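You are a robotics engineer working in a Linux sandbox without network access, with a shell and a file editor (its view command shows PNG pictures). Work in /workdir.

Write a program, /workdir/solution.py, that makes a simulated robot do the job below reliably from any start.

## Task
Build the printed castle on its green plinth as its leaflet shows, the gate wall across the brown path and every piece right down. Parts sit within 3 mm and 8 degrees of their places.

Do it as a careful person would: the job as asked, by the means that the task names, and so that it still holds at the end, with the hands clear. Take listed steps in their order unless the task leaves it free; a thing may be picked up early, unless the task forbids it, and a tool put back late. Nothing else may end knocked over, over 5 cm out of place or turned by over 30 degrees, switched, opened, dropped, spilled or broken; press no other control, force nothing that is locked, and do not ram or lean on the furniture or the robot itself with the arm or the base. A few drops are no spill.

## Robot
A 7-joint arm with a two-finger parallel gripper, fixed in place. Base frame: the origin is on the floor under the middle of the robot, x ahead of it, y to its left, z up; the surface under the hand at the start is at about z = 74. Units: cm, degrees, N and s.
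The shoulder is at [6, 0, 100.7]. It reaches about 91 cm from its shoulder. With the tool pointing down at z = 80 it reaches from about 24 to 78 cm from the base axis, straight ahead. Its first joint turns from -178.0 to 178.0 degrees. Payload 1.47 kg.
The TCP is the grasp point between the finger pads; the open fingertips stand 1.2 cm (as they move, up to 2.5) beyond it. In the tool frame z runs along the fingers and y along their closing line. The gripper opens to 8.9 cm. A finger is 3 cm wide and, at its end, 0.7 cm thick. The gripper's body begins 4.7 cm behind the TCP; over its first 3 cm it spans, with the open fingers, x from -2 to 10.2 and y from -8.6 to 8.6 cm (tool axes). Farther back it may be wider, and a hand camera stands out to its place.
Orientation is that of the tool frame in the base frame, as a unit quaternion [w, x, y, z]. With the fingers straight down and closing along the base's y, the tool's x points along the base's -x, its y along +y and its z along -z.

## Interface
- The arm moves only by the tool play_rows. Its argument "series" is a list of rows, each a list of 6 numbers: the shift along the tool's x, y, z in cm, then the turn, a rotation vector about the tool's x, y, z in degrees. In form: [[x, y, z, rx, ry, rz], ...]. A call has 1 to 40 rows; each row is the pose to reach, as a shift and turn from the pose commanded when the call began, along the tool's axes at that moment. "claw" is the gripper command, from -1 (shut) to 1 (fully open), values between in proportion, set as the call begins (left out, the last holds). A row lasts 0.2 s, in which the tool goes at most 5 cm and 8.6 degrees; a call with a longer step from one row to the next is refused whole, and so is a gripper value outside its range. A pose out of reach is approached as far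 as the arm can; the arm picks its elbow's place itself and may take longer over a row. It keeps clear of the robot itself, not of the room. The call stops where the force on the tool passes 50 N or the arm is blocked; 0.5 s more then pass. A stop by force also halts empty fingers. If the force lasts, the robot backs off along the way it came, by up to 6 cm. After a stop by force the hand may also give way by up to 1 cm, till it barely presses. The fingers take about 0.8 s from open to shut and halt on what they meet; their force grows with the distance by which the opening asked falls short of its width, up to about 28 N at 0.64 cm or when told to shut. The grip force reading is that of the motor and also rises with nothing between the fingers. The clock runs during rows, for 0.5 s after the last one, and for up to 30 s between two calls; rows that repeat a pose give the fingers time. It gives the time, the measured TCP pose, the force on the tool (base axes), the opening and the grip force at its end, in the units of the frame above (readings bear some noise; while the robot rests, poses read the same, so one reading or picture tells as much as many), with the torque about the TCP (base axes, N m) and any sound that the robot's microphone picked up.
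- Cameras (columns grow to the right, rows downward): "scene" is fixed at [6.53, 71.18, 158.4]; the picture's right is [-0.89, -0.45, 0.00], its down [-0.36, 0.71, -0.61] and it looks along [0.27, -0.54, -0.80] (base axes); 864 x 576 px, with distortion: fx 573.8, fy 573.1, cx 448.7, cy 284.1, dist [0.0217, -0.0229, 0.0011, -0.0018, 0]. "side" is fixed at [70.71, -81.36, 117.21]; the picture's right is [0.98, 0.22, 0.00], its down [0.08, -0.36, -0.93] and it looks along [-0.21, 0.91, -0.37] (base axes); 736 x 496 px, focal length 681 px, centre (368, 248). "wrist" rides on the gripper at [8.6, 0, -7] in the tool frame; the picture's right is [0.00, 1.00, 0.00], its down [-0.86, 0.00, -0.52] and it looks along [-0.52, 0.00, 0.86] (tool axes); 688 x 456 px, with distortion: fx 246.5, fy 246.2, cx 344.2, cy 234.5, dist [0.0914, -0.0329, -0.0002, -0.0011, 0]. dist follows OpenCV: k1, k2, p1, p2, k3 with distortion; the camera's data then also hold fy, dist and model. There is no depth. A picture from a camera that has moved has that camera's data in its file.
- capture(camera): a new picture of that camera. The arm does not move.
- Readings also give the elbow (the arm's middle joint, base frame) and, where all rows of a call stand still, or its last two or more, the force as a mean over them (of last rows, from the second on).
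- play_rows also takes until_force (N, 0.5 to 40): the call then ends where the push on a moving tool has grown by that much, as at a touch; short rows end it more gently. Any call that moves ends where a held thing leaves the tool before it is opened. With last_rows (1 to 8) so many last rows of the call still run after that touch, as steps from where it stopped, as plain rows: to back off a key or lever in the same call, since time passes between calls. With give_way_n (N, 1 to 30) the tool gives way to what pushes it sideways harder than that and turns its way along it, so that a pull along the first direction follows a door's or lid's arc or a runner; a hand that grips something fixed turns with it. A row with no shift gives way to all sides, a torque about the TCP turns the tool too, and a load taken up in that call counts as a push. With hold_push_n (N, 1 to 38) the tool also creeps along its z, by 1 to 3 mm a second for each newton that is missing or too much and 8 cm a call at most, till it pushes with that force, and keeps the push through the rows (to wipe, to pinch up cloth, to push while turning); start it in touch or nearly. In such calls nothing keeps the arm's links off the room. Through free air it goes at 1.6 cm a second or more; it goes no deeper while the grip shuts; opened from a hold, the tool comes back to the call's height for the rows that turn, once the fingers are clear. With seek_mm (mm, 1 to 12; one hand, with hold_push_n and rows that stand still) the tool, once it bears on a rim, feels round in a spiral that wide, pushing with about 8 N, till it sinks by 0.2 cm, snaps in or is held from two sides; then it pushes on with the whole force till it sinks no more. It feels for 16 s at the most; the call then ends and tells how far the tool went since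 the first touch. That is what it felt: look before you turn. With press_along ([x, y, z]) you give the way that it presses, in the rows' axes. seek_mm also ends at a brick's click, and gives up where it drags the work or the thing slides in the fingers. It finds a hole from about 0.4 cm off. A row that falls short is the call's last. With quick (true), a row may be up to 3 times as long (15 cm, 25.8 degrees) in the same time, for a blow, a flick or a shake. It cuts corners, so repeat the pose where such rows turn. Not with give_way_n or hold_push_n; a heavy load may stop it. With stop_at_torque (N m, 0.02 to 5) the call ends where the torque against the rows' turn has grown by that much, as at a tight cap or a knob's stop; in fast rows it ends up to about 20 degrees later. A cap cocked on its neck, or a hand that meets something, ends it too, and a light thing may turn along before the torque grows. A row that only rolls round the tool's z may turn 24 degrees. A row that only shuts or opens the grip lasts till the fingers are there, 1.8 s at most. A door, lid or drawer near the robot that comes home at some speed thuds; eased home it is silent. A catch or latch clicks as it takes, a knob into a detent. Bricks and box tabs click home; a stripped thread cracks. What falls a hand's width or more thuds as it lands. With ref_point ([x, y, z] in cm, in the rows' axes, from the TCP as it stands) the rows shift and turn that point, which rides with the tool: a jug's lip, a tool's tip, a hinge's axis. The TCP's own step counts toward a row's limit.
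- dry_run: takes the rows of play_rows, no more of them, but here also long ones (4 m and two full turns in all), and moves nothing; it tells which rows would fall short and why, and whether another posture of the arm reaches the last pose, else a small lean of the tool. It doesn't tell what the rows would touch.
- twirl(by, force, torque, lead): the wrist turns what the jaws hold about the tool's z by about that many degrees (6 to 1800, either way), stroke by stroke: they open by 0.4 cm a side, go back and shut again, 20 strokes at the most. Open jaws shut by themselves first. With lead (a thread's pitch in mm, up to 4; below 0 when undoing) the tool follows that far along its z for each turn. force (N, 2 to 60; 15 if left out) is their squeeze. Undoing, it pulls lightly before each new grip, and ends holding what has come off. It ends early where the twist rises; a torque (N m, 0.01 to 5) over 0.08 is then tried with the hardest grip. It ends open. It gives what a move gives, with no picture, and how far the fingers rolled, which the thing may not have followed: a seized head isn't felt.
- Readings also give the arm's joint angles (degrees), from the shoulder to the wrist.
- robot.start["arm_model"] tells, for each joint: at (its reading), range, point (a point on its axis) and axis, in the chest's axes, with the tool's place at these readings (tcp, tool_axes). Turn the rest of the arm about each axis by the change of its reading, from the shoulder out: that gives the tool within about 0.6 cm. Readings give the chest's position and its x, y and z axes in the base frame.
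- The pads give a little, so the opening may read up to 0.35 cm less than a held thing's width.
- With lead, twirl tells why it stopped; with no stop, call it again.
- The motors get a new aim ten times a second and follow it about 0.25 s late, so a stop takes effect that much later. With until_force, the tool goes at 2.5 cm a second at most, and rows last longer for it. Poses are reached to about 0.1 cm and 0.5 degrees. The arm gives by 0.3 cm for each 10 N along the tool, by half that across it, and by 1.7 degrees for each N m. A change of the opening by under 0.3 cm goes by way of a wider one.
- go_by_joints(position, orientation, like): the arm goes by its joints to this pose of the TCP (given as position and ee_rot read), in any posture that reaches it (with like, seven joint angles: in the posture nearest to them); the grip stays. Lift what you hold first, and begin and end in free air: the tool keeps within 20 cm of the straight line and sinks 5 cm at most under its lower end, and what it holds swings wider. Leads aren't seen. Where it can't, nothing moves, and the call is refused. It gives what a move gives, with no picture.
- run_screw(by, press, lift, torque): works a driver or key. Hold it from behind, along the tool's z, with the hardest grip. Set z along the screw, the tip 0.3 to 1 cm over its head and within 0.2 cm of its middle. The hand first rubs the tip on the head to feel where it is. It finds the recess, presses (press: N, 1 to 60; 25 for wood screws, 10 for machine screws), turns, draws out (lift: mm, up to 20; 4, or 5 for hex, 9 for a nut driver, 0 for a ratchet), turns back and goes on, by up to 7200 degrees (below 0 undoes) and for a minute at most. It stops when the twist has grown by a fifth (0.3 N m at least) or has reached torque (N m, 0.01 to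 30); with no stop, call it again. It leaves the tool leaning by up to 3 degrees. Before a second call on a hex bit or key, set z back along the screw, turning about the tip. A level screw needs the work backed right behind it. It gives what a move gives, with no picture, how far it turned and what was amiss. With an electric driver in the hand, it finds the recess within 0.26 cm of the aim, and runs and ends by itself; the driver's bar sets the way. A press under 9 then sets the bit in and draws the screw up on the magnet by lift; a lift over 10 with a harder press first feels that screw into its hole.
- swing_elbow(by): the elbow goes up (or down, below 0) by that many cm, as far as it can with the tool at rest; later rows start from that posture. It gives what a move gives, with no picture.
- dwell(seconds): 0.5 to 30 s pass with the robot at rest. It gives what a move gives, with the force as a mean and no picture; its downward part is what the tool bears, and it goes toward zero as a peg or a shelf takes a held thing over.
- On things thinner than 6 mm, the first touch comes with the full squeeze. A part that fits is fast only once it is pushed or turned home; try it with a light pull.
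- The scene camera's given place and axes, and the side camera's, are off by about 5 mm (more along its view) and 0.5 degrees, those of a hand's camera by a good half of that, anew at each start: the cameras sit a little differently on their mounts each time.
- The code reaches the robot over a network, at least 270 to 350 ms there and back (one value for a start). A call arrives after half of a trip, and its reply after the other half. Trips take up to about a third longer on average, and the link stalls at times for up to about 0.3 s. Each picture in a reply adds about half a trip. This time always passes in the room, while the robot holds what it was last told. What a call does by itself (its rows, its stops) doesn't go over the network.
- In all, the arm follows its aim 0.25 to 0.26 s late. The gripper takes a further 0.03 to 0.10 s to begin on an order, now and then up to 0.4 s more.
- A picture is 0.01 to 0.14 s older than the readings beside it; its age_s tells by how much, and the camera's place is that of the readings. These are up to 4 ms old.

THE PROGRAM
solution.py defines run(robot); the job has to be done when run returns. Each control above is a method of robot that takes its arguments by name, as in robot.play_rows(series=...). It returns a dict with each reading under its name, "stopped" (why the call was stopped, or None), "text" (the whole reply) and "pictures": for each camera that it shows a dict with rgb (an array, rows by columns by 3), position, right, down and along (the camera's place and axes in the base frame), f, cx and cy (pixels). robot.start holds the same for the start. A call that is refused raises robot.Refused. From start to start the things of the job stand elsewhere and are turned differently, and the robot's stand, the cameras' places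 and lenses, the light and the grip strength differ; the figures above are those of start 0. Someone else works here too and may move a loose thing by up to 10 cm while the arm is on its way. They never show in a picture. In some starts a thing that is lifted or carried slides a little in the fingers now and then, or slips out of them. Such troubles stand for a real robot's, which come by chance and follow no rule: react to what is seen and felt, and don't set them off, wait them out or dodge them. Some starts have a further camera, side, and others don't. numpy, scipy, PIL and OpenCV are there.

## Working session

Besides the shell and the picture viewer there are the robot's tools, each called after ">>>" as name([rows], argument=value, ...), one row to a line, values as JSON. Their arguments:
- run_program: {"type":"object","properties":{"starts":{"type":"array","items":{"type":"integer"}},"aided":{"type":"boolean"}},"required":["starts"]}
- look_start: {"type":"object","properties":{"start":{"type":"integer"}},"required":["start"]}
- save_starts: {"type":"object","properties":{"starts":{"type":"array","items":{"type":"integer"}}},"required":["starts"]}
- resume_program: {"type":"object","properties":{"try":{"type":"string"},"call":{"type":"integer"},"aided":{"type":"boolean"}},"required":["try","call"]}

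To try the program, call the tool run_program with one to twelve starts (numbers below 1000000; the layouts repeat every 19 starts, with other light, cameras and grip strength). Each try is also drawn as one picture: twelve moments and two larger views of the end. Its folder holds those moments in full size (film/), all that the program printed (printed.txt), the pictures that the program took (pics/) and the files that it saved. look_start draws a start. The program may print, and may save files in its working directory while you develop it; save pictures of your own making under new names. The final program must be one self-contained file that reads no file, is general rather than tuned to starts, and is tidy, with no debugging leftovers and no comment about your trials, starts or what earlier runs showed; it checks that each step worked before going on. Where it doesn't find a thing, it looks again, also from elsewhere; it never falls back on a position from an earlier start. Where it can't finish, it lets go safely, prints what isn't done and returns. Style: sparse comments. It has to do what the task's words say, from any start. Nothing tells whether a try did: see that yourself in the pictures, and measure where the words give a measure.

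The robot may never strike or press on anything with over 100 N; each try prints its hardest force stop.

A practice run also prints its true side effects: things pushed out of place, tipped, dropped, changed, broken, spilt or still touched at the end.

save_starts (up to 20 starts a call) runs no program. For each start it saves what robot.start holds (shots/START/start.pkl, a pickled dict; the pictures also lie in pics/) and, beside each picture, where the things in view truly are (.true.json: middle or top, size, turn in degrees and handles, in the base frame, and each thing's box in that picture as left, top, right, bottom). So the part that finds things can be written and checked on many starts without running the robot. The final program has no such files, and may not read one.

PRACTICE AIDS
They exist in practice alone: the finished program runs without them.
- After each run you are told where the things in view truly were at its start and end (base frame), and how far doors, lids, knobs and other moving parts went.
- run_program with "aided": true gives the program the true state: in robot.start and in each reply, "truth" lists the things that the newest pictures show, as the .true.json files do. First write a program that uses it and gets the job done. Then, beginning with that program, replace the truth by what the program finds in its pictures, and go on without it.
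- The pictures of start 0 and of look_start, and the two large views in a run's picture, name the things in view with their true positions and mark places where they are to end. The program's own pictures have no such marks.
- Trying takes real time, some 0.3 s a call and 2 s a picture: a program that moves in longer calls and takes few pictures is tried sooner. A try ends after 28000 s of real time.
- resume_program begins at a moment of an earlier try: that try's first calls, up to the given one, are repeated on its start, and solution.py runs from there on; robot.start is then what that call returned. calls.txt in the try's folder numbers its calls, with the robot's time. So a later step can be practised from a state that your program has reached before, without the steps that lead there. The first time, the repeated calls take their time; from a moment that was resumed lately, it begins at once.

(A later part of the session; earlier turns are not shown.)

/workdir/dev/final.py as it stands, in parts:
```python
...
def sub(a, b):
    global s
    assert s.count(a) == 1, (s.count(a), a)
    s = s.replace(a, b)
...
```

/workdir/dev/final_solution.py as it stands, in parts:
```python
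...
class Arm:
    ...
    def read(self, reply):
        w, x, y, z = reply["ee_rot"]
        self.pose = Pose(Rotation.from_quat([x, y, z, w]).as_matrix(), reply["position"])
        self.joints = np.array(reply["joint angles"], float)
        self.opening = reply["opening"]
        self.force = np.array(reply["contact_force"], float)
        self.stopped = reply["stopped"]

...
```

```bash
cd /workdir && cat dev/final.py && python3 dev/final.py && cp dev/final_solution.py solution.py && awk '/^# -+ (seeing|pictures|vision)/{on=1} on' solution.py | head -0; grep -n "^# ---" solution.py; sed -n '/^def fingers/,/^# -* finding parts/p' solution.py | sed -n 8,300p
```

```text
import glob, re, ast, sys
s = ''.join(open(f).read() for f in sorted(glob.glob('/workdir/dev/src/[a-y]_*.py')))
def sub(a, b):
    global s
    assert s.count(a) == 1, (s.count(a), a)
    s = s.replace(a, b)
sub('''                try:
                    self.travel(pose, FULL_OPENING)
                    views.append(self.look())
                except Trouble as trouble:
                    trace("skipped", trouble)
''', '''                with contextlib.suppress(Trouble):
                    self.travel(pose, FULL_OPENING)
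                    views.append(self.look())
''')
sub('''        else:
            trace("NOTE doubt", slot.name)
''', '')
s = re.sub(r'(?m)^ *(trace\(.*|dump\(self\)|restore\(builder\))\n', '', s)
sub('''except self.robot.Refused as why:
            return False''', '''except self.robot.Refused:
            return False''')
sub('motion, edges, _ = fit([part], [view], self.things, (0.2', '_, edges, _ = fit([part], [view], self.things, (0.2')
sub('_, plinth_edges, points = fit(', '_, plinth_edges, _ = fit(')
sub('cost, part, grasp = plan', '_, part, grasp = plan')
sub('for score, part in sorted(guesses, key=lambda item: -item[0])', 'for _, part in sorted(guesses, key=lambda item: -item[0])')
sub('        self.reply = reply\n', '')
sub('        self.stopped = reply["stopped"]\n', '        self.stopped = reply["stopped"]\n')
s = s.rstrip() + '\n'
assert not re.search(r'trace|dump\(|restore\(|open\(|pickle', s)
open('/workdir/dev/final_solution.py', 'w').write(s)
tree = ast.parse(s)
loads = [n.id for n in ast.walk(tree) if isinstance(n, ast.Name) and isinstance(n.ctx, ast.Load)]
attrs = [n.attr for n in ast.walk(tree) if isinstance(n, ast.Attribute) and isinstance(n.ctx, ast.Load)]
for f in ast.walk(tree):
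    if isinstance(f, (ast.FunctionDef, ast.Module)):
        inner = [n.id for n in ast.walk(f) if isinstance(n, ast.Name) and isinstance(n.ctx, ast.Load)]
        names = {n.id for n in ast.walk(f) if isinstance(n, ast.Name) and isinstance(n.ctx, ast.Store)}
        if isinstance(f, ast.FunctionDef):
            names |= {a.arg for a in f.args.args} - {'self'}
            if f.name not in loads + attrs and not f.name.startswith('__'): print('unused function', f.name)
        for n in names - set(inner) - {'_'} - set(attrs if isinstance(f, ast.Module) else []): print('unused', getattr(f, 'name', 'module'), n)
    if isinstance(f, (ast.Import, ast.ImportFrom)):
        for a in f.names:
            if (a.asname or a.name) not in loads: print('unused import', a.name)
for n in {n.attr for n in ast.walk(tree) if isinstance(n, ast.Attribute) and isinstance(n.ctx, ast.Store)} - set(attrs): print('unused attr', n)
print(len(s.split('\n')), 'lines; long:', [i + 1 for i, l in enumerate(s.split('\n')) if len(l) > 115])
unused function run
2124 lines; long: []
24:# ---------------------------------------------------------------- geometry
115:# ---------------------------------------------------------------- shapes
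337:# ---------------------------------------------------------------- pictures
623:# ---------------------------------------------------------------- finding parts
896:# ---------------------------------------------------------------- finding fallen parts
1023:# ---------------------------------------------------------------- arm
1161:# ---------------------------------------------------------------- planning
1492:# ---------------------------------------------------------------- looking
1814:# ---------------------------------------------------------------- building

# ---------------------------------------------------------------- pictures

HAND_CAMERA = Pose(np.array([[0, 1, 0], [-0.856, 0, -0.517], [-0.517, 0, 0.856]]).T, [8.6, 0, -7])
BODY_ROWS = 44  # the gripper's body fills the picture's last rows

TONE_AXES = np.float32([[1 / 3, 1 / 3, 1 / 3], [1.5, -1.5, 0], [0.5, 0.5, -1]])
TINT_AXES = np.float32([[-0.45, 0.89, 0], [-0.44, -1.34, 1], [0.89, 0.45, 0]])
# Name, share, mean tint and its spread.
COLOURS = [
    ("wood", 5, (0, 0, 0.02), (0.025, 0.015, 0.08)),
    ("wood", 2, (-0.04, 0.01, -0.25), (0.04, 0.02, 0.2)),
    ("wood", 1, (0, 0.02, -1.3), (0.08, 0.05, 0.35)),
    ("grey", 0.2, (0.13, 0, -0.88), (0.1, 0.035, 0.3)),
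    ("grey", 0.4, (0.14, -0.01, -0.46), (0.056, 0.027, 0.18)),
    ("grey", 0.8, (0.3, 0.02, -0.2), (0.055, 0.025, 0.18)),
    ("white", 0.7, (0.24, 0, 0.2), (0.04, 0.02, 0.12)),
    ("white", 0.15, (0.1, -0.01, -0.15), (0.06, 0.022, 0.18)),
    ("cream", 0.2, (0.15, -0.03, 0.22), (0.04, 0.02, 0.14)),
    ("blue", 0.3, (0.63, -0.06, -0.84), (0.14, 0.06, 0.24)),
    ("red", 0.2, (-0.2, 0.5, -0.95), (0.13, 0.09, 0.22)),
    ("yellow", 0.1, (-0.75, -0.32, -0.13), (0.24, 0.1, 0.22)),
    ("green", 1, (0.09, -0.37, -0.12), (0.04, 0.045, 0.14)),
    ("brown", 0.1, (-0.22, 0.16, -0.8), (0.1, 0.05, 0.25)),
]


def sharpened(rgb):
    """A picture with the blur of a soft lens undone, as measured on its strongest edges."""
    image = np.float32(rgb)
    slopes = []
    for sigma in (0.5, 2):
        smooth = cv2.GaussianBlur(image[..., 1], (0, 0), sigma)
        slope = np.hypot(cv2.Sobel(smooth, -1, 1, 0), cv2.Sobel(smooth, -1, 0, 1))
        slopes.append(cv2.dilate(slope, np.ones((3, 3)))[::3, ::3] + 1e-3)
    fine, coarse = slopes
    ratio = np.median((fine / coarse)[coarse >= np.percentile(coarse, 97)])
    blur = (2 ** 2 - 0.5 ** 2) / max(ratio ** 2 - 1, 1)  # a variance, in pixels squared
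    amount = np.clip(1.1 * (blur - 1), 0, 1.5)
    return np.uint8(np.clip(image + amount * (image - cv2.GaussianBlur(image, (0, 0), 1.2)) + 0.5, 0, 255))


class View:
    """A picture of the hand camera, with the camera's pose."""

    def __init__(self, picture, opening, mount):
        u, _, vt = np.linalg.svd(np.c_[picture["right"], picture["down"], picture["along"]])
        self.reading = Pose(u @ vt, picture["position"])
        self.camera = self.reading * mount
        self.tool = self.reading * HAND_CAMERA.inv()
        self.hand = fingers(opening, self.tool)
        self.focal = np.array([picture["f"], picture.get("fy", picture["f"])])
        self.centre = np.array([picture["cx"], picture["cy"]])
        self.dist = np.array(picture.get("dist", [0] * 5), float)
        self.rgb = sharpened(picture["rgb"])
        self.size = np.array(self.rgb.shape[1::-1])

    @property
    @functools.lru_cache(6)
    def tones(self):
        return cv2.transform(np.float32(self.rgb), TONE_AXES)

    @property
    def tint(self):
        """Coolness, redness and log brightness of each pixel, less those of the bench near it."""
        tone = np.log(cv2.GaussianBlur(np.float32(self.rgb), (0, 0), 0.7) + 4) @ TINT_AXES
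        small = tone[::8, ::8]
        warm = small[(abs(small[..., 0] + 0.4) < 0.25) & (abs(small[..., 1]) < 0.15)]
        warm = warm if len(warm) > 50 else small.reshape(-1, 3)
        bench = np.median(warm[warm[:, 2] > np.percentile(warm[:, 2], 90) - 0.45], axis=0)
        local = bench
        for _ in range(3):
            wood = np.float32((abs(small - local) < (0.08, 0.05, 0.3)).all(2))[..., None]
            sums = cv2.GaussianBlur(np.dstack([wood * small, wood]), (0, 0), 7)
            local = (sums[..., :3] + 0.02 * bench) / (sums[..., 3:] + 0.02)
        return tone - cv2.resize(local, tone.shape[1::-1])

    def colours(self):
        """For each colour, how likely each pixel has it."""
        tint = np.moveaxis(self.tint, 2, 0).copy()
        maps = {}
        for name, share, mean, spread in COLOURS:
            gap = sum(((t - m) / s) ** 2 for t, m, s in zip(tint, mean, spread))
            maps[name] = maps.get(name, 0) + share / float(np.prod(spread)) * (1 + gap / 9) ** -6
        total = sum(maps.values()) + 0.05
        panel = cv2.morphologyEx(tint[2], cv2.MORPH_CLOSE, np.ones((7, 7)))
        beams = np.float32((panel - tint[2] > 0.25) & (panel > -0.6))
        maps["timber"] = maps["wood"] * cv2.morphologyEx(beams, cv2.MORPH_CLOSE, np.ones((15, 15)))
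        maps["wood"] = maps["wood"] - maps["timber"]
        return {name: np.uint8(255 * m / total) for name, m in maps.items()}

    @property
    @functools.lru_cache(4)
    def grain(self):
        """The edges' directions (as doubled angles) times their saturated strength."""
        smooth = cv2.GaussianBlur(self.tones, (0, 0), 0.8)
        x, y = (cv2.Sobel(smooth, -1, *d) / 8 / (smooth[..., :1] + 20) for d in ((1, 0), (0, 1)))
        xx, yy, xy = (x * x).sum(2), (y * y).sum(2), (x * y).sum(2)
        return np.dstack([xx - yy, 2 * xy]) / (xx + yy + 0.04 ** 2)[..., None]

    def share(self, names):
        return sum(self.colours[name] / np.float32(255) for name in names)

    def project(self, points):
        q = self.camera.local(points)
        x, y = q[:, :2].T / np.maximum(q[:, 2], np.hypot(q[:, 0], q[:, 1]) / 10 + 1e-6)
        k1, k2, p1, p2, k3 = self.dist
        r2 = np.minimum(x * x + y * y, 3.5)
        gain = 1 + r2 * (k1 + r2 * (k2 + r2 * k3))
        return np.stack([x * gain + 2 * p1 * x * y + p2 * (r2 + 2 * x * x),
                         y * gain + 2 * p2 * x * y + p1 * (r2 + 2 * y * y)], 1) * self.focal + self.centre

    def inside(self, pixels, margin=4):
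        return ((pixels > margin) & (pixels < self.size - (margin + 1, BODY_ROWS))).all(1)

    def sees(self, point):
        point = np.reshape(point, (1, 3))
        return self.inside(self.project(point))[0] and not self.hand.hides(self.camera.t, point)[0]

    def outline(self, part):
        """The window of the picture that holds a part, and the part's mask in it."""
        shape = part.kind.shape
        pixels = self.project(part.pose(shape.corners))
        low = np.clip(pixels.min(0), 0, self.size - 1).astype(int)
        high = np.clip(pixels.max(0) + 2, low + 1, self.size).astype(int)
        mask = np.zeros((high - low)[::-1], np.uint8)
        for piece in np.split(((pixels - low) * 8).astype(np.int32), shape.splits):
            cv2.fillConvexPoly(mask, cv2.convexHull(piece), 1, shift=3)
        return np.s_[low[1]:high[1], low[0]:high[0]], mask > 0

    def cover(self, parts, margin=0):
        covered = np.zeros(self.size[::-1], np.uint8)
        for part in parts:
            if self.camera.local(part.middle)[2] > 0:
                window, mask = self.outline(part)
                covered[window] |= mask
        return cv2.dilate(covered, np.ones((2 * margin + 1,) * 2, np.uint8)) > 0


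def edge_points(part, view, others):
    """Points on the edges of a part that the view shows, and the edges' directions."""
    shape, eye = part.kind.shape, view.camera.t
    towards = part.pose.local(eye) - shape.edges[:, 0]
    first, second = ((towards * shape.edges[:, k]).sum(1) > 0 for k in (2, 3))
    edges = shape.edges[(first != second) | (first & second & shape.sharp)]
    a, b = part.pose(edges[:, 0]), part.pose(edges[:, 1])
    length = np.linalg.norm(view.project(a) - view.project(b), axis=1)
    counts = np.clip(np.round(length / 3), length > 0.8, 50).astype(int)
    index = np.repeat(np.arange(len(a)), counts)
    share = (np.arange(len(index)) - (np.cumsum(counts) - counts)[index] + 0.5) / counts[index]
    points = a[index] + (b - a)[index] * share[:, None]
    seen = view.inside(view.project(points)) & (view.camera.local(points)[:, 2] > 3)
    for other in [view.hand, part] + [p for p in others if p is not part]:
        if seen.any():
            seen[seen] = ~other.hides(eye, points[seen])
    return points[seen], unit(b - a)[index[seen]]


def edge_pixels(view, points, directions):
    """The points' pixels, how these move per cm, and the edges' directions in the picture."""
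    pixels = view.project(points)
    slopes = np.stack([view.project(points + 1e-3 * a) - pixels for a in np.eye(3)], 2) / 1e-3
    return pixels, slopes, unit(np.einsum("nij,nj->ni", slopes, directions))


def edge_offsets(view, points, directions, reach):
    """For each point: pixels to the picture's edge, its weight, and pixels per cm of motion."""
    pixels, slopes, tangent = edge_pixels(view, points, directions)
    normal = tangent[:, ::-1] * [1, -1]
    steps = np.arange(-reach - 1.5, reach + 1.6, 0.5)
    profile = 0
    for side in (-1, 0, 1):
        at = np.float32((pixels + side * tangent)[:, None] + steps[:, None] * normal[:, None])
        profile += cv2.remap(view.tones, at, None, cv2.INTER_CUBIC, borderMode=cv2.BORDER_REPLICATE) / 3
    contrast = np.linalg.norm(profile[:, 2:] - profile[:, :-2], axis=2)
    contrast /= profile[:, :, 0].mean(1, keepdims=True) + 20
    before, here, after = contrast[:, :-2], contrast[:, 1:-1], contrast[:, 2:]
    steps = steps[2:-2]
    score = ((here >= after) & (here > before)) * np.minimum(here, 0.12)
    score = score * np.exp(-0.5 * (steps / (0.6 * reach)) ** 2)
    best = np.arange(len(points)), score.argmax(1)
    a, b, c = before[best], here[best], after[best]
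    offset = steps[best[1]] + np.clip(0.25 * (a - c) / np.minimum(a - 2 * b + c, -1e-6), -0.5, 0.5)
    weight = np.clip((b - 0.015) / 0.04, 0, 1) * (score[best] > 0)
    weight *= np.clip(1 - (offset / reach) ** 2, 0, 1) ** 2
    return offset, weight, np.einsum("ni,nij->nj", normal, slopes)


def twist_rows(frame, points, slopes):
    """Pixels per cm and per degree of a motion along and about the frame's axes."""
    return np.c_[slopes @ frame.R, np.radians(np.cross(points - frame.t, slopes)) @ frame.R]


def twist(x):
    return Pose(rot(x[3:]), x[:3])


ON_BENCH = (1, 1, 0, 0, 0, 15)
ANYWHERE = (1, 1, 1, 15, 15, 15)
FINE = (2.5, 1.5, 1.5)
COARSE = (5, 4) + FINE
WIDE = (18, 14, 11, 9, 7, 6) + COARSE


def fit(parts, views, others=(), freedom=ON_BENCH, frame=None, reaches=COARSE, emphasis=None):
    """Moves parts as one body onto their edges in the views.

    freedom is how far they may be off, along and about the axes of frame. Returns the motion,
    the share of the edges that was found, and the number of edge points in view.
    """
    frame = frame or Pose(None, parts[0].middle)
    spread = np.maximum(freedom, 1e-4)
    x, starts, others = np.zeros(6), [p.pose for p in parts], [*parts, *others]
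    motion, found, count = Pose(), 0.0, 0
    for turn, reach in enumerate(reaches):
        if turn % 2 == 0:
            edges = [(p, v, *edge_points(p, v, others)) for p in parts for v in views]
            sampled = motion
        H, g, found, count = np.diag(spread ** -2.0), -x / spread ** 2, 0.0, 0
        since = motion * sampled.inv()
        for part, view, points, directions in edges:
            if len(points):
                points = since(points)
                offset, weight, slopes = edge_offsets(view, points, directions @ since.R.T, reach)
                J = twist_rows(Pose(frame.R, motion(frame.t)), points, slopes)
                found, count = found + weight.sum(), count + len(weight)
                weight = weight * (emphasis or {}).get(part, 1.0) / 4
                H, g = H + J.T @ (J * weight[:, None]), g + J.T @ (weight * offset)
        x += np.linalg.solve(H, g)
        motion = frame * twist(x) * frame.inv()
        for part, start in zip(parts, starts):
            part.pose = motion * start
    return motion, found / max(count, 1), count


def scan(part, views, others, span, turn, frame=None):
    """Moves a part to where most of its edges meet the pictures' own.

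    It shifts by up to span in the frame's x and y, and turns by up to turn about its z.
    """
    if not views:
        return
    shape, start = part.kind.shape, part.pose
    frame = frame or Pose(None, part.middle)
    step = 0.006 * np.mean([np.linalg.norm(view.camera.t - part.middle) for view in views])
    line = np.linspace(-span, span, min(2 * int(span / step) + 1, 25))
    grid = np.array(list(itertools.product(line, line))) @ frame.R[:, :2].T
    count = min(int(np.radians(turn) * min(shape.radius, 3 if turn > 20 else 20) / step), 8)
    results = []
    for angle in np.linspace(-turn, turn, 2 * count + 1) if count else [0]:
        part.pose = frame * Pose(rot_z(angle)) * frame.inv() * start
        total, points_seen = np.zeros(len(grid)), 20
        for view in views:
            points, directions = edge_points(part, view, others)
            if len(points):
                pixels, slopes, tangent = edge_pixels(view, points, directions)
                at = np.float32(pixels[:, None] + grid @ slopes.transpose(0, 2, 1))
                x, y = tangent.T
                grain = cv2.remap(view.grain, at, None, cv2.INTER_LINEAR)
                total += (y * y - x * x) @ grain[..., 0] - (2 * x * y) @ grain[..., 1]
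                points_seen += len(points)
        results.append((total.max() / points_seen, part.pose.shifted(grid[total.argmax()])))
    part.pose = max(results, key=lambda result: result[0])[1]


def calibrate(plinth, views, others):
    """Finds how the camera sits on its mount, and the plinth's pose, from views all round."""
    spread = np.array([0.6] * 6 + [2, 2, 1e-4, 1e-4, 1e-4, 10])
    x, start = np.zeros(12), plinth.pose
    for reach in WIDE + FINE:
        H, g, found = np.diag(spread ** -2.0), -x / spread ** 2, []
        for view in views:
            points, directions = edge_points(plinth, view, others)
            if len(points):
                offset, weight, slopes = edge_offsets(view, points, directions, reach)
                J = np.c_[-twist_rows(view.camera, points, slopes),
                          twist_rows(plinth.pose, points, slopes)]
                H, g = H + J.T @ (J * weight[:, None]), g + J.T @ (weight * offset)
                found.extend(weight)
        x += np.linalg.solve(H, g)
        plinth.pose = start * twist(x[6:])
        for view in views:
            view.camera = view.reading * twist(x[:6])
    return twist(x[:6]), np.mean(found or [0])


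# ---------------------------------------------------------------- finding parts
```

```bash
cd /workdir && sed -n 623,1022p solution.py
```

```text
# ---------------------------------------------------------------- finding parts

@functools.cache
def template(kind, step):
    """Points within a standing part, and points just round it."""
    corners = kind.shape.corners
    span = np.abs(corners[:, :2]).max() + 3 * step
    line = np.arange(-span, span, step / 2)
    grid = np.stack(np.meshgrid(line, line, np.arange(0.4, corners[:, 2].max(), 1.6 * step)), -1)
    within = np.stack([kind.shape.hides(UP * 500, grid[:, :, k].reshape(-1, 3))
                       for k in range(grid.shape[2])], -1).reshape(grid.shape[:3])
    near, far = (ndimage.binary_dilation(within, np.ones((3, 3, 1)), n) for n in (1, 4))
    pick = np.random.default_rng(0).permutation
    return pick(grid[within])[:150], pick(grid[far & ~near])[:150]


def evidence(view, kind):
    return view.share(kind.colours) - 1.5 * view.share(["wood"])


def hull(kind, views, masks, low, shape, step):
    """For each cell of a block of space, how much it looks like the kind in all views."""
    cells = low + np.indices(shape).reshape(3, -1).T * [step, step, 1.6 * step]
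    total, seen = np.zeros(len(cells)), np.zeros(len(cells))
    for view, mask in zip(views, masks):
        pixels = view.project(cells)
        index = np.nonzero(view.inside(pixels, 1))[0]
        u, v = np.round(pixels[index]).astype(int).T
        free = ~mask[v, u]
        total[index[free]] += evidence(view, kind)[v[free], u[free]]
        seen[index[free]] += 1
    return np.clip(total / np.maximum(seen, min(2, len(views))), -0.5, 1).reshape(shape)


def candidates(kind, views, masks, area):
    """Rough standing poses at which the pictures' colours match the kind's shape, best first."""
    step = 0.5 if kind.shape.radius < 10 else 1.0
    low = np.array([*area[0], TABLE_Z + 0.4])
    shape = np.ceil((area[1] - area[0]) / step).astype(int)
    floor = hull(kind, views, masks, low + UP * 0.8, (*shape, 1), step)[..., 0]
    blobs, count = ndimage.label(ndimage.binary_dilation(floor > 0.05, iterations=2))
    inner, outer = template(kind, step)
    yaws = np.arange(0, kind.period, min(30, 60 * step / np.hypot(*inner[:, :2].T).max()))
    found = []
    for label in range(1, count + 1):
        cells = np.argwhere(blobs == label)
        if floor[tuple(cells.T)].clip(0).sum() * step ** 2 < kind.shape.radius ** 2 / 30:
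            continue
        pad = int(2 * kind.shape.radius / step) + 5
        corner = cells.min(0) - pad
        size = (*(np.ptp(cells, axis=0) + 2 * pad), int(kind.shape.height / (1.6 * step)) + 2)
        space = hull(kind, views, masks, low + [*corner * step, 0], size, step)
        cells = np.c_[cells - corner, np.zeros(len(cells), int)]
        strides = np.array([size[1] * size[2], size[2], 1])

        def mean(points, yaw):
            shifts = np.round((points @ rot_z(yaw).T - UP * 0.4) / [step, step, 1.6 * step])
            index = (cells @ strides)[:, None] + (shifts.astype(int) @ strides)
            return space.take(index, mode="clip").mean(1)

        scores = [mean(inner, yaw) - 0.7 * np.maximum(mean(outer, yaw), -0.3) for yaw in yaws]
        best, scores = np.argmax(scores, 0), np.max(scores, 0)
        while scores.max() > 0.25:
            i = scores.argmax()
            x, y = low[:2] + (cells[i, :2] + corner) * step
            found.append((scores[i], flat(x, y, TABLE_Z, yaws[best[i]])))
            scores[np.linalg.norm(cells - cells[i], axis=1) < 6] = 0
    return sorted(found, key=lambda item: -item[0])


def fill(part, views, masks):
    """How well the colours within a part's outline suit it."""
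    total = count = 0
    for view, mask in zip(views, masks):
        window, outline = view.outline(part)
        outline &= ~mask[window]
        total += (view.share(part.kind.colours)[window][outline]).sum()
        count += outline.sum()
    return total / max(count, 1)


def overlap(a, b):
    """Whether two parts claim the same room."""
    if np.linalg.norm(a.middle - b.middle) > a.kind.shape.radius + b.kind.shape.radius:
        return False
    for p, q in ((a, b), (b, a)):
        core = p.middle + 0.7 * (p.skin[::5] - p.middle)
        if (q.hides(q.middle + UP * 500, core) & q.hides(q.middle - UP * 500, core)).mean() > 0.1:
            return True
    return False


def fits(part, pose):
    """Whether a part is at a pose, but for small errors and turns that don't show."""
    error = pose.inv() * part.pose
    return (np.linalg.norm(error.t) < 0.3 and error.tilt < 4
            and abs(wrap(error.yaw, part.kind.period)) < 7)


def nearest_views(part, views, count):
    showing = [view for view in views if view.sees(part.middle)]
    return sorted(showing, key=lambda view: np.linalg.norm(view.camera.t - part.middle))[:count]


def best_fit(part, starts, *args, **options):
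    """Fits a part from several poses and keeps the best; returns the share of its edges found."""
    results = []
    for part.pose in starts:
        _, edges, points = fit([part], *args, **options)
        results.append((edges * (points > 25), part.pose))
    edges, part.pose = max(results, key=lambda result: result[0])
    return edges


def locate(part, views, others, span=1.0):
    """Measures a loose part near its pose; returns the share of its edges that was found."""
    any_turn = part.kind.period <= 90 and part.kind is not TURRET and part.standing and span > 0.5
    scan(part, views[:3], others, span, part.kind.period / 2 if any_turn else 12 * span)
    shifts = (0, -1, 1, -2, 2) if part.kind is WALL else (0,)  # its crenels repeat
    return best_fit(part, [part.pose * flat(x, 0, 0) for x in shifts], views, others, reaches=FINE)


def find(wanted, views, area, known):
    """Looks in an area for so many standing parts of each kind, apart from the known ones."""
    found = []
    for least in (0.62, 0.53):
        masks = [view.cover([view.hand, *known, *found], 2) for view in views]
        guesses = []
        for kind, count in wanted.items():
            if sum(part.kind is kind for part in found) < count:
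                guesses += [(score, Part(kind, pose))
                            for score, pose in candidates(kind, views, masks, area)[:30]]
        for _, part in sorted(guesses, key=lambda item: -item[0]):
            others = [*known, *found]
            if (sum(p.kind is part.kind for p in found) < wanted[part.kind]
                    and not any(overlap(part, other) for other in others)):
                edges = locate(part, nearest_views(part, views, 5), others)
                if edges > least and fill(part, views, masks) > 0.35:
                    found.append(part)
    return found


def find_plinth(views, area, least=0.6):
    masks = [view.cover([view.hand], 2) for view in views]
    for score, pose in candidates(PLINTH, views, masks, area)[:1]:
        if score > least:
            plinth = Part(PLINTH, pose)
            fit([plinth], views, reaches=WIDE)
            return plinth
    return None


def find_leaflet(views, area, known):
    """The leaning leaflet, found by its lower edge and its white face; None if there is none."""
    masks = [view.cover([view.hand, *known], 2) for view in views]
    paper = [(2 * view.share(LEAFLET.colours) - 1 - view.share(["wood"])) * ~mask
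             for view, mask in zip(views, masks)]

    def whiteness(pose):
        outlines = [view.outline(Part(LEAFLET, pose)) for view in views]
        return sum((image[window][::3, ::3] * inside[::3, ::3]).sum()
                   for image, (window, inside) in zip(paper, outlines))

    guesses = [pose * flat(0, 0, 0, side) * flat(0, -2.5, 0) for side in (0, 180)
               for _, pose in candidates(LEAFLET_FOOT, views, masks, area)[:40]]
    steps = np.array(list(itertools.product((0, -1, 1), repeat=3))) * [1, 1, 2]
    for pose in sorted(guesses, key=whiteness, reverse=True)[:3]:
        for size in (4, 4, 4, 2, 2, 1, 0.5):
            pose = max((pose * flat(x, y, 0, turn) for x, y, turn in size * steps), key=whiteness)
        leaflet = Part(LEAFLET, pose)
        near = sorted(views, key=lambda view: np.linalg.norm(view.camera.t - leaflet.middle))[:8]
        edges = fit([leaflet], near, known, (3, 3, 0, 0, 0, 15), reaches=WIDE)[1]
        if edges > 0.35 and fill(leaflet, views, masks) > 0.6:
            return leaflet
    return None


def tints_at(points, normal, part, views, others):
    """Mean tint of a patch on a part, for each view that shows the patch."""
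    result = []
    for view in views:
        pixels = view.project(points)
        seen = view.inside(pixels) & (unit(view.camera.t - points) @ normal > 0.2)
        for other in [view.hand, *others]:
            if other is not part:
                seen &= ~other.hides(view.camera.t, points)
        if seen.mean() > 0.6:
            u, v = np.round(pixels[seen]).astype(int).T
            result.append(view.tint[v, u].mean(0))
    return np.reshape(result, (-1, 3))


def path_side(plinth, views, others):
    """The quarter turn after which the path runs along the plinth's -y, or None."""
    patch = np.array([[x, -y, 1.6] for x in (-0.7, 0, 0.7) for y in range(4, 10)])
    redness = []
    for angle in (0, 90, 180, 270):
        tints = tints_at(plinth.pose(patch @ rot_z(angle).T), UP, plinth, views, others)
        redness.append(np.median(tints[:, 1]) if len(tints) else -1)
    return 90 * int(np.argmax(redness)) if max(redness) > -0.18 else None


def door_warmth(wall, views, others):
    """How warm in colour the middle of a wall's face looks: above zero for the gate's door."""
    tints = []
    for side in (-1, 1):
        patch = np.array([[x, 0.7 * side, z] for x in (-0.6, 0, 0.6) for z in (0.8, 1.4, 2.0)])
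        tints.extend(tints_at(wall.pose(patch), side * wall.pose.R[:, 1], wall, views, others))
    return float(np.median([red - cool for cool, red, _ in tints])) if tints else 0.0


def face_windows(turret, views):
    """Turns a turret's pose so that its dark windows lie on its axes."""
    angles = np.arange(0, 360, 2)
    normals = arc(1, 0, 358, 180) @ turret.pose.R[:, :2].T
    darkness = np.zeros(45)
    for view in views:
        rings = [turret.pose(UP * z) + 1.8 * normals for z in (1.35, 1.55, 1.75)]
        pixels = np.float32([view.project(ring) for ring in rings])
        blue = np.log(cv2.remap(np.float32(view.rgb[..., 2]), pixels, None, cv2.INTER_LINEAR).mean(0) + 4)
        blue = ndimage.uniform_filter1d(blue, 5, mode="wrap")
        dip = np.minimum(np.roll(blue, 7), np.roll(blue, -7)) - blue
        facing = (unit(view.camera.t - rings[1]) * normals).sum(1)
        seen = view.inside(view.project(rings[1])) & ~view.hand.hides(view.camera.t, rings[1])
        weight = seen * facing.clip(0) / np.linalg.norm(view.camera.t - turret.middle) ** 2
        darkness += (dip.clip(0) * weight).reshape(4, 45).sum(0)
    turret.pose = turret.pose * Pose(rot_z(wrap(angles[darkness.argmax()], 90)))


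def face_pennant(flag, views):
    """Turns a flag's pose so that its pennant lies where the pictures are yellow."""
    def yellowness(pose):
        outlines = [(view.colours["yellow"], *view.outline(Part(FLAG, pose))) for view in views]
        return sum((yellow[window][inside] - 80.0).sum() for yellow, window, inside in outlines)

    flag.pose = max((flag.pose * Pose(rot_z(angle)) for angle in range(0, 360, 4)), key=yellowness)


def ground(views, area, known):
    """Points where a part could lie, spots well within the bench, and points on other jobs' things."""
    xs, ys = (np.arange(a, b, 0.7) for a, b in area.T)
    cells = np.array(list(itertools.product(xs, ys, [TABLE_Z])))
    votes = np.zeros((3, len(cells)))
    for view in views:
        pixels = view.project(cells + UP * 0.3)
        index = np.nonzero(view.inside(pixels))[0]
        u, v = np.round(pixels[index]).astype(int).T
        free = ~view.cover([view.hand, *known], 4)[v, u]
        wood, bright = view.share(["wood", "timber"])[v, u], view.tint[v, u, 2] > -0.6
        votes[:, index] += free * np.array([np.ones(len(u)), wood * bright, (1 - wood) * bright])
    seen, bare, strewn = votes
    under, behind = np.zeros((2, len(cells)), bool)
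    for part in known:
        local, corners = part.pose.local(cells)[:, :2], part.kind.shape.corners[:, :2]
        if part.kind is LEAFLET:
            behind |= (abs(local[:, 0]) < 21) & (local[:, 1] > 3)
        else:
            under |= (abs(local) < abs(corners).max(0) + 1.5).all(1)
    bench = (under | (bare > 0.6 * np.maximum(seen, 1)) & ~behind).reshape(len(xs), -1)
    room = ndimage.distance_transform_edt(ndimage.binary_closing(bench, iterations=2)) * 0.7
    patches = ndimage.label(room > 1.5)[0].ravel()
    top = np.isin(patches, patches[under]) & (patches > 0)
    rim = ConvexHull([part.middle[:2] for part in known]).equations
    near = (cells[:, :2] @ rim[:, :2].T + rim[:, 2]).max(1) < 8
    spots = cells[top & near & (room.ravel() > 6.5)][::7]
    clutter = strewn > 0.8 * np.maximum(seen, 2)
    bulky = ndimage.uniform_filter(np.float32(clutter | behind).reshape(bench.shape), 15) > 0.4
    apart = ndimage.distance_transform_edt(~bulky).ravel() * 0.7 > 5.5
    return cells[top & (under | apart)], spots, cells[clutter] + UP * 1.8




# ---------------------------------------------------------------- finding fallen parts

MARGIN = 100  # pixels round a painted picture


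def alike(kind, parts):
    return [part for part in parts if part.kind.resembles(kind)]


def paint(view, kind, known):
    """Above zero where a picture has the kind's colours, and zero where that tells nothing."""
    shade = ["grey"] * ("white" in kind.colours)
    image = 2 * view.share({*kind.colours, *shade}) - 1
    covered = view.cover([part for part in known if part.kind is not PLINTH])
    image[covered] = np.maximum(image[covered], -0.3)
    image[view.cover([view.hand, *alike(kind, known)], 1)] = 0
    image[-BODY_ROWS:] = 0
    return np.pad(image, MARGIN)


def match_outline(part, views, paints, span):
    """Shifts a part to where its outlines hold the most paint; returns how much, in cm2."""
    shifts = (np.indices((9, 9, 9)).reshape(3, -1).T - 4) * span / 4
    total = 20 * np.minimum(part.levels[0] + shifts[:, 2] - TABLE_Z + span / 4, 0)
    for view, image in zip(views, paints):
        (rows, columns), mask = view.outline(part)
        moves = view.project(part.middle + shifts) - view.project(part.middle[None])
        moves = np.clip(np.round(moves), -MARGIN, MARGIN).astype(int)
        (left, top), (right, bottom) = moves.min(0) + MARGIN, moves.max(0) + MARGIN
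        patch = image[rows.start + top:rows.stop + bottom, columns.start + left:columns.stop + right]
        sums = cv2.matchTemplate(patch, np.float32(mask), cv2.TM_CCORR)
        scale = max(view.camera.local(part.middle)[2], 0) / view.focal[0]
        total += sums[tuple((moves - moves.min(0)).T[::-1])] * scale ** 2 / len(views)
    part.pose = part.pose.shifted(shifts[total.argmax()])
    return total.max()


def attitudes(kind):
    """Rotations about 30 degrees apart that cover all ways in which a part can lie."""
    spins = np.arange(0, kind.period, 30) if kind.grip_period else [0]
    return [rot_z(yaw) @ rot([0, tilt, 0]) @ rot_z(spin)
            for tilt in range(0, 181, 30) for spin in spins
            for yaw in np.linspace(0, 360, max(1, round(12 * np.sin(np.radians(tilt)))), endpoint=False)]


def settle(part):
    """Rounds off a pose that is nearly level or nearly on the bench."""
    up = part.pose.R[2]
    part.pose = part.turned(swing(part.pose.R @ unit(up * (abs(up) > 0.07)), UP))
    if abs(part.levels[0] - TABLE_Z) < 0.3:
        part.pose = part.pose.raised(TABLE_Z - part.levels[0])


def fit_fallen(kind, point, views, known):
    """The best pose for a part of a kind near a point, as (share of its edges found, part)."""
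    paints = [paint(view, kind, known) for view in views]

    def matched(pose, span):
        part = Part(kind, pose)
        return match_outline(part, views, paints, span), part

    def score(item):
        return item[0]

    def fitted(pose):
        probe = Part(kind, pose)
        if kind in (TOWER, BATTLEMENT):
            scan(probe, views[:4], known, 0.3, kind.period / 2, probe.pose)
        shifts = (0, -1, 1) if kind is WALL else (0,)
        edges = best_fit(probe, [probe.pose * flat(x, 0, 0) for x in shifts], views, known, ANYWHERE)
        seen, whole = (sum(len(edge_points(probe, view, others)[0]) for view in views) for others in (known, []))
        edges *= min(1, seen / (0.3 * whole + 1))
        share = match_outline(probe, views, paints, 0) / max(max(map(score, results)), 0.1)
        return edges + 0.3 * np.clip(share, 0, 1), edges, probe

    guesses = [matched(Pose(R, point - R @ kind.shape.middle), 2.0) for R in attitudes(kind)]
    results = []
    for area, part in sorted(guesses, key=score, reverse=True)[:14]:
        for step in (16, 12, 8, 4):
            turns = step * np.vstack([np.zeros(3), np.eye(3), -np.eye(3)]) @ part.pose.R.T
            area, part = max((matched(part.turned(rot(turn)), step / 20) for turn in turns), key=score)
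        results.append((area, part))
    fits = [fitted(matched(part.turned(rot(part.pose.R @ flip)), 0.8)[1].pose)
            for _, part in sorted(results, key=score, reverse=True)[:6]
            for flip in ([0, 0, 0], [180, 0, 0])]  # outlines hardly tell top from bottom
    random = np.random.default_rng(0)
    for attempt in range(30):  # in shade the colours mislead, so the edges must find their way
        fits.sort(key=score, reverse=True)
        if not 0.25 < fits[0][1] < 0.66:
            break
        part = fits[attempt % 3][2]
        fits.append(fitted(part.turned(rot(random.normal(0, 14, 3))).shifted(random.normal(0, 0.4, 3))))
    return max(fits, key=score)[1:]


def likely_places(kind, views, area, known, bench):
    """Yields the points round which the pictures have most of a kind's colours."""
    masks = [view.cover([view.hand, *alike(kind, known)], 2) for view in views]
    step = 0.5 if np.ptp(area, axis=0).max() < 60 else 0.8
    cell, low = np.array([step, step, 1.6 * step]), np.array([*area[0], TABLE_Z + 0.4])
    top = max(part.levels[1] for part in known if part.kind is not LEAFLET) + 3
    shape = np.ceil((np.r_[area[1], top] - low) / cell).astype(int)
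    space = hull(kind, views, masks, low, shape, step)
    around = ndimage.gaussian_filter(space, kind.shape.radius / cell * [1, 1, 0.3], mode="nearest")
    space = ndimage.gaussian_filter(space, kind.face[2] / 7 / cell + 0.6, mode="nearest") - 0.7 * around.clip(0)
    cells = low + np.indices(shape).reshape(3, -1).T * cell
    beyond = cKDTree(bench[:, :2]).query(cells[::shape[2], :2])[0].reshape(*shape[:2], 1)
    space = (space - np.clip(0.15 * (beyond - 3), 0, 0.65)).ravel() - 0.005 * (cells[:, 2] - TABLE_Z)
    while space.max() > 0.2:
        near = np.linalg.norm(cells - cells[space.argmax()], axis=1) < kind.shape.radius
        point = np.average(cells[near], 0, (space[near] - space.max() / 2).clip(0))
        space[near] = 0
        yield point


def identify(kinds, point, views, known):
    """The part, of one of the kinds, that lies near a point, as (share of its edges found, part)."""
    best = 0, None
    for kind in kinds:
        showing = nearest_views(Part(kind, Pose(None, point - kind.shape.middle)), views, 6)
        if len(showing) > 1 and best[0] < 0.7:
            edges, part = fit_fallen(kind, point, showing, known)
            if edges > best[0] and not any(overlap(part, other) for other in known):
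                best = edges, part
    return best
```

```bash
cd /workdir && python3 - <<'E'
s=open('dev/final.py').read()
s=s.replace("s = s.rstrip() + '\\n'\n","s = re.sub(r'\\n{4,}', '\\n\\n\\n', s).rstrip() + '\\n'\n")
open('dev/final.py','w').write(s)
E
python3 dev/final.py && cp dev/final_solution.py solution.py && python3 -m py_compile solution.py && cp -r dev/src dev/src_v18 && grep -n "#" solution.py | grep -v "# ----" | cut -c1-150; md5sum solution.py
```

```text
unused function run
2122 lines; long: []
72:        return Pose(1.5 * R - 0.5 * R @ R.T @ R, self.R @ other.t + self.t)  # kept orthonormal
213:    period: float           # the turn after which it looks the same
215:    width: float = 0.0      # between the fingers
216:    tips: float = 0.0       # height of the fingertips over its foot
217:    grip_period: float = 0  # the turn between two ways to grip it; 0 if it is round
218:    depth: float = 0.8      # how far it goes onto its seat
219:    face: tuple = ()        # where the pads can bear: half the width, lowest and highest level
220:    lean: float = 0.0       # the lean from which it safely drops back on its foot
281:    door: float = 0.0  # evidence that a wall is the gate wall
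340:BODY_ROWS = 44  # the gripper's body fills the picture's last rows
344:# Name, share, mean tint and its spread.
373:    blur = (2 ** 2 - 0.5 ** 2) / max(ratio ** 2 - 1, 1)  # a variance, in pixels squared
741:    shifts = (0, -1, 1, -2, 2) if part.kind is WALL else (0,)  # its crenels repeat
896:MARGIN = 100  # pixels round a painted picture
978:            for flip in ([0, 0, 0], [180, 0, 0])]  # outlines hardly tell top from bottom
980:    for attempt in range(30):  # in shade the colours mislead, so the edges must find their way
1039:        self.range[3] = 34, self.range[3, 1] + 4  # neither stretched nor folded right up
1040:        self.range[5, 0] = 8  # the wrist never straightens
1082:        self.holding = 0.0  # the opening at which the fingers took hold
1161:TRAVEL_Z = TABLE_Z + 10.0  # clear of any loose part
1162:RISE_Z = TABLE_Z + 14.0    # how high the hand must be able to rise over a grasp
1163:RELEASE = 1.2  # how far the fingers open to let go
1190:    tool: Pose      # in the part's frame, as the hand comes down
1191:    held: Pose      # the same once the fingers have shut and squared the part up
1195:    skew: float = 0.0  # how far askew the part may stay, held by its corners
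1208:    left: int = 0          # moves still needed after it to make the part stand
1220:    if kind in (BATTLEMENT, TURRET):  # gripped on a facet, they don't roll between the pads
1254:    holds += itertools.product((45, 50), (-0.7, -1.4, -2.1, -2.8, -3.5, -5))  # for what is barely in reach
1390:        self.peaks = []     # the tops of what stands higher than a loose part
1391:        self.failures = []  # tool poses at which a grasp went wrong
1495:CARRY_STEP = 2.2  # cm a row with a part in the hand
1496:INLAND = 16.0     # how far from the bench's edge parts are kept, where there is room
1513:        self.in_hand = None  # the held part's pose in the tool frame
1737:                if self.stays(part, close(part)):  # it has dropped onto its seat
1814:# Where a part that doesn't go down is tried next, in the plinth's frame.
1821:        self.doubts = []   # points round which things may not be as they were
1822:        self.checked = []  # parts known not to get hemmed in
b9689264bf01819c17900ed71714d9fe  solution.py
```

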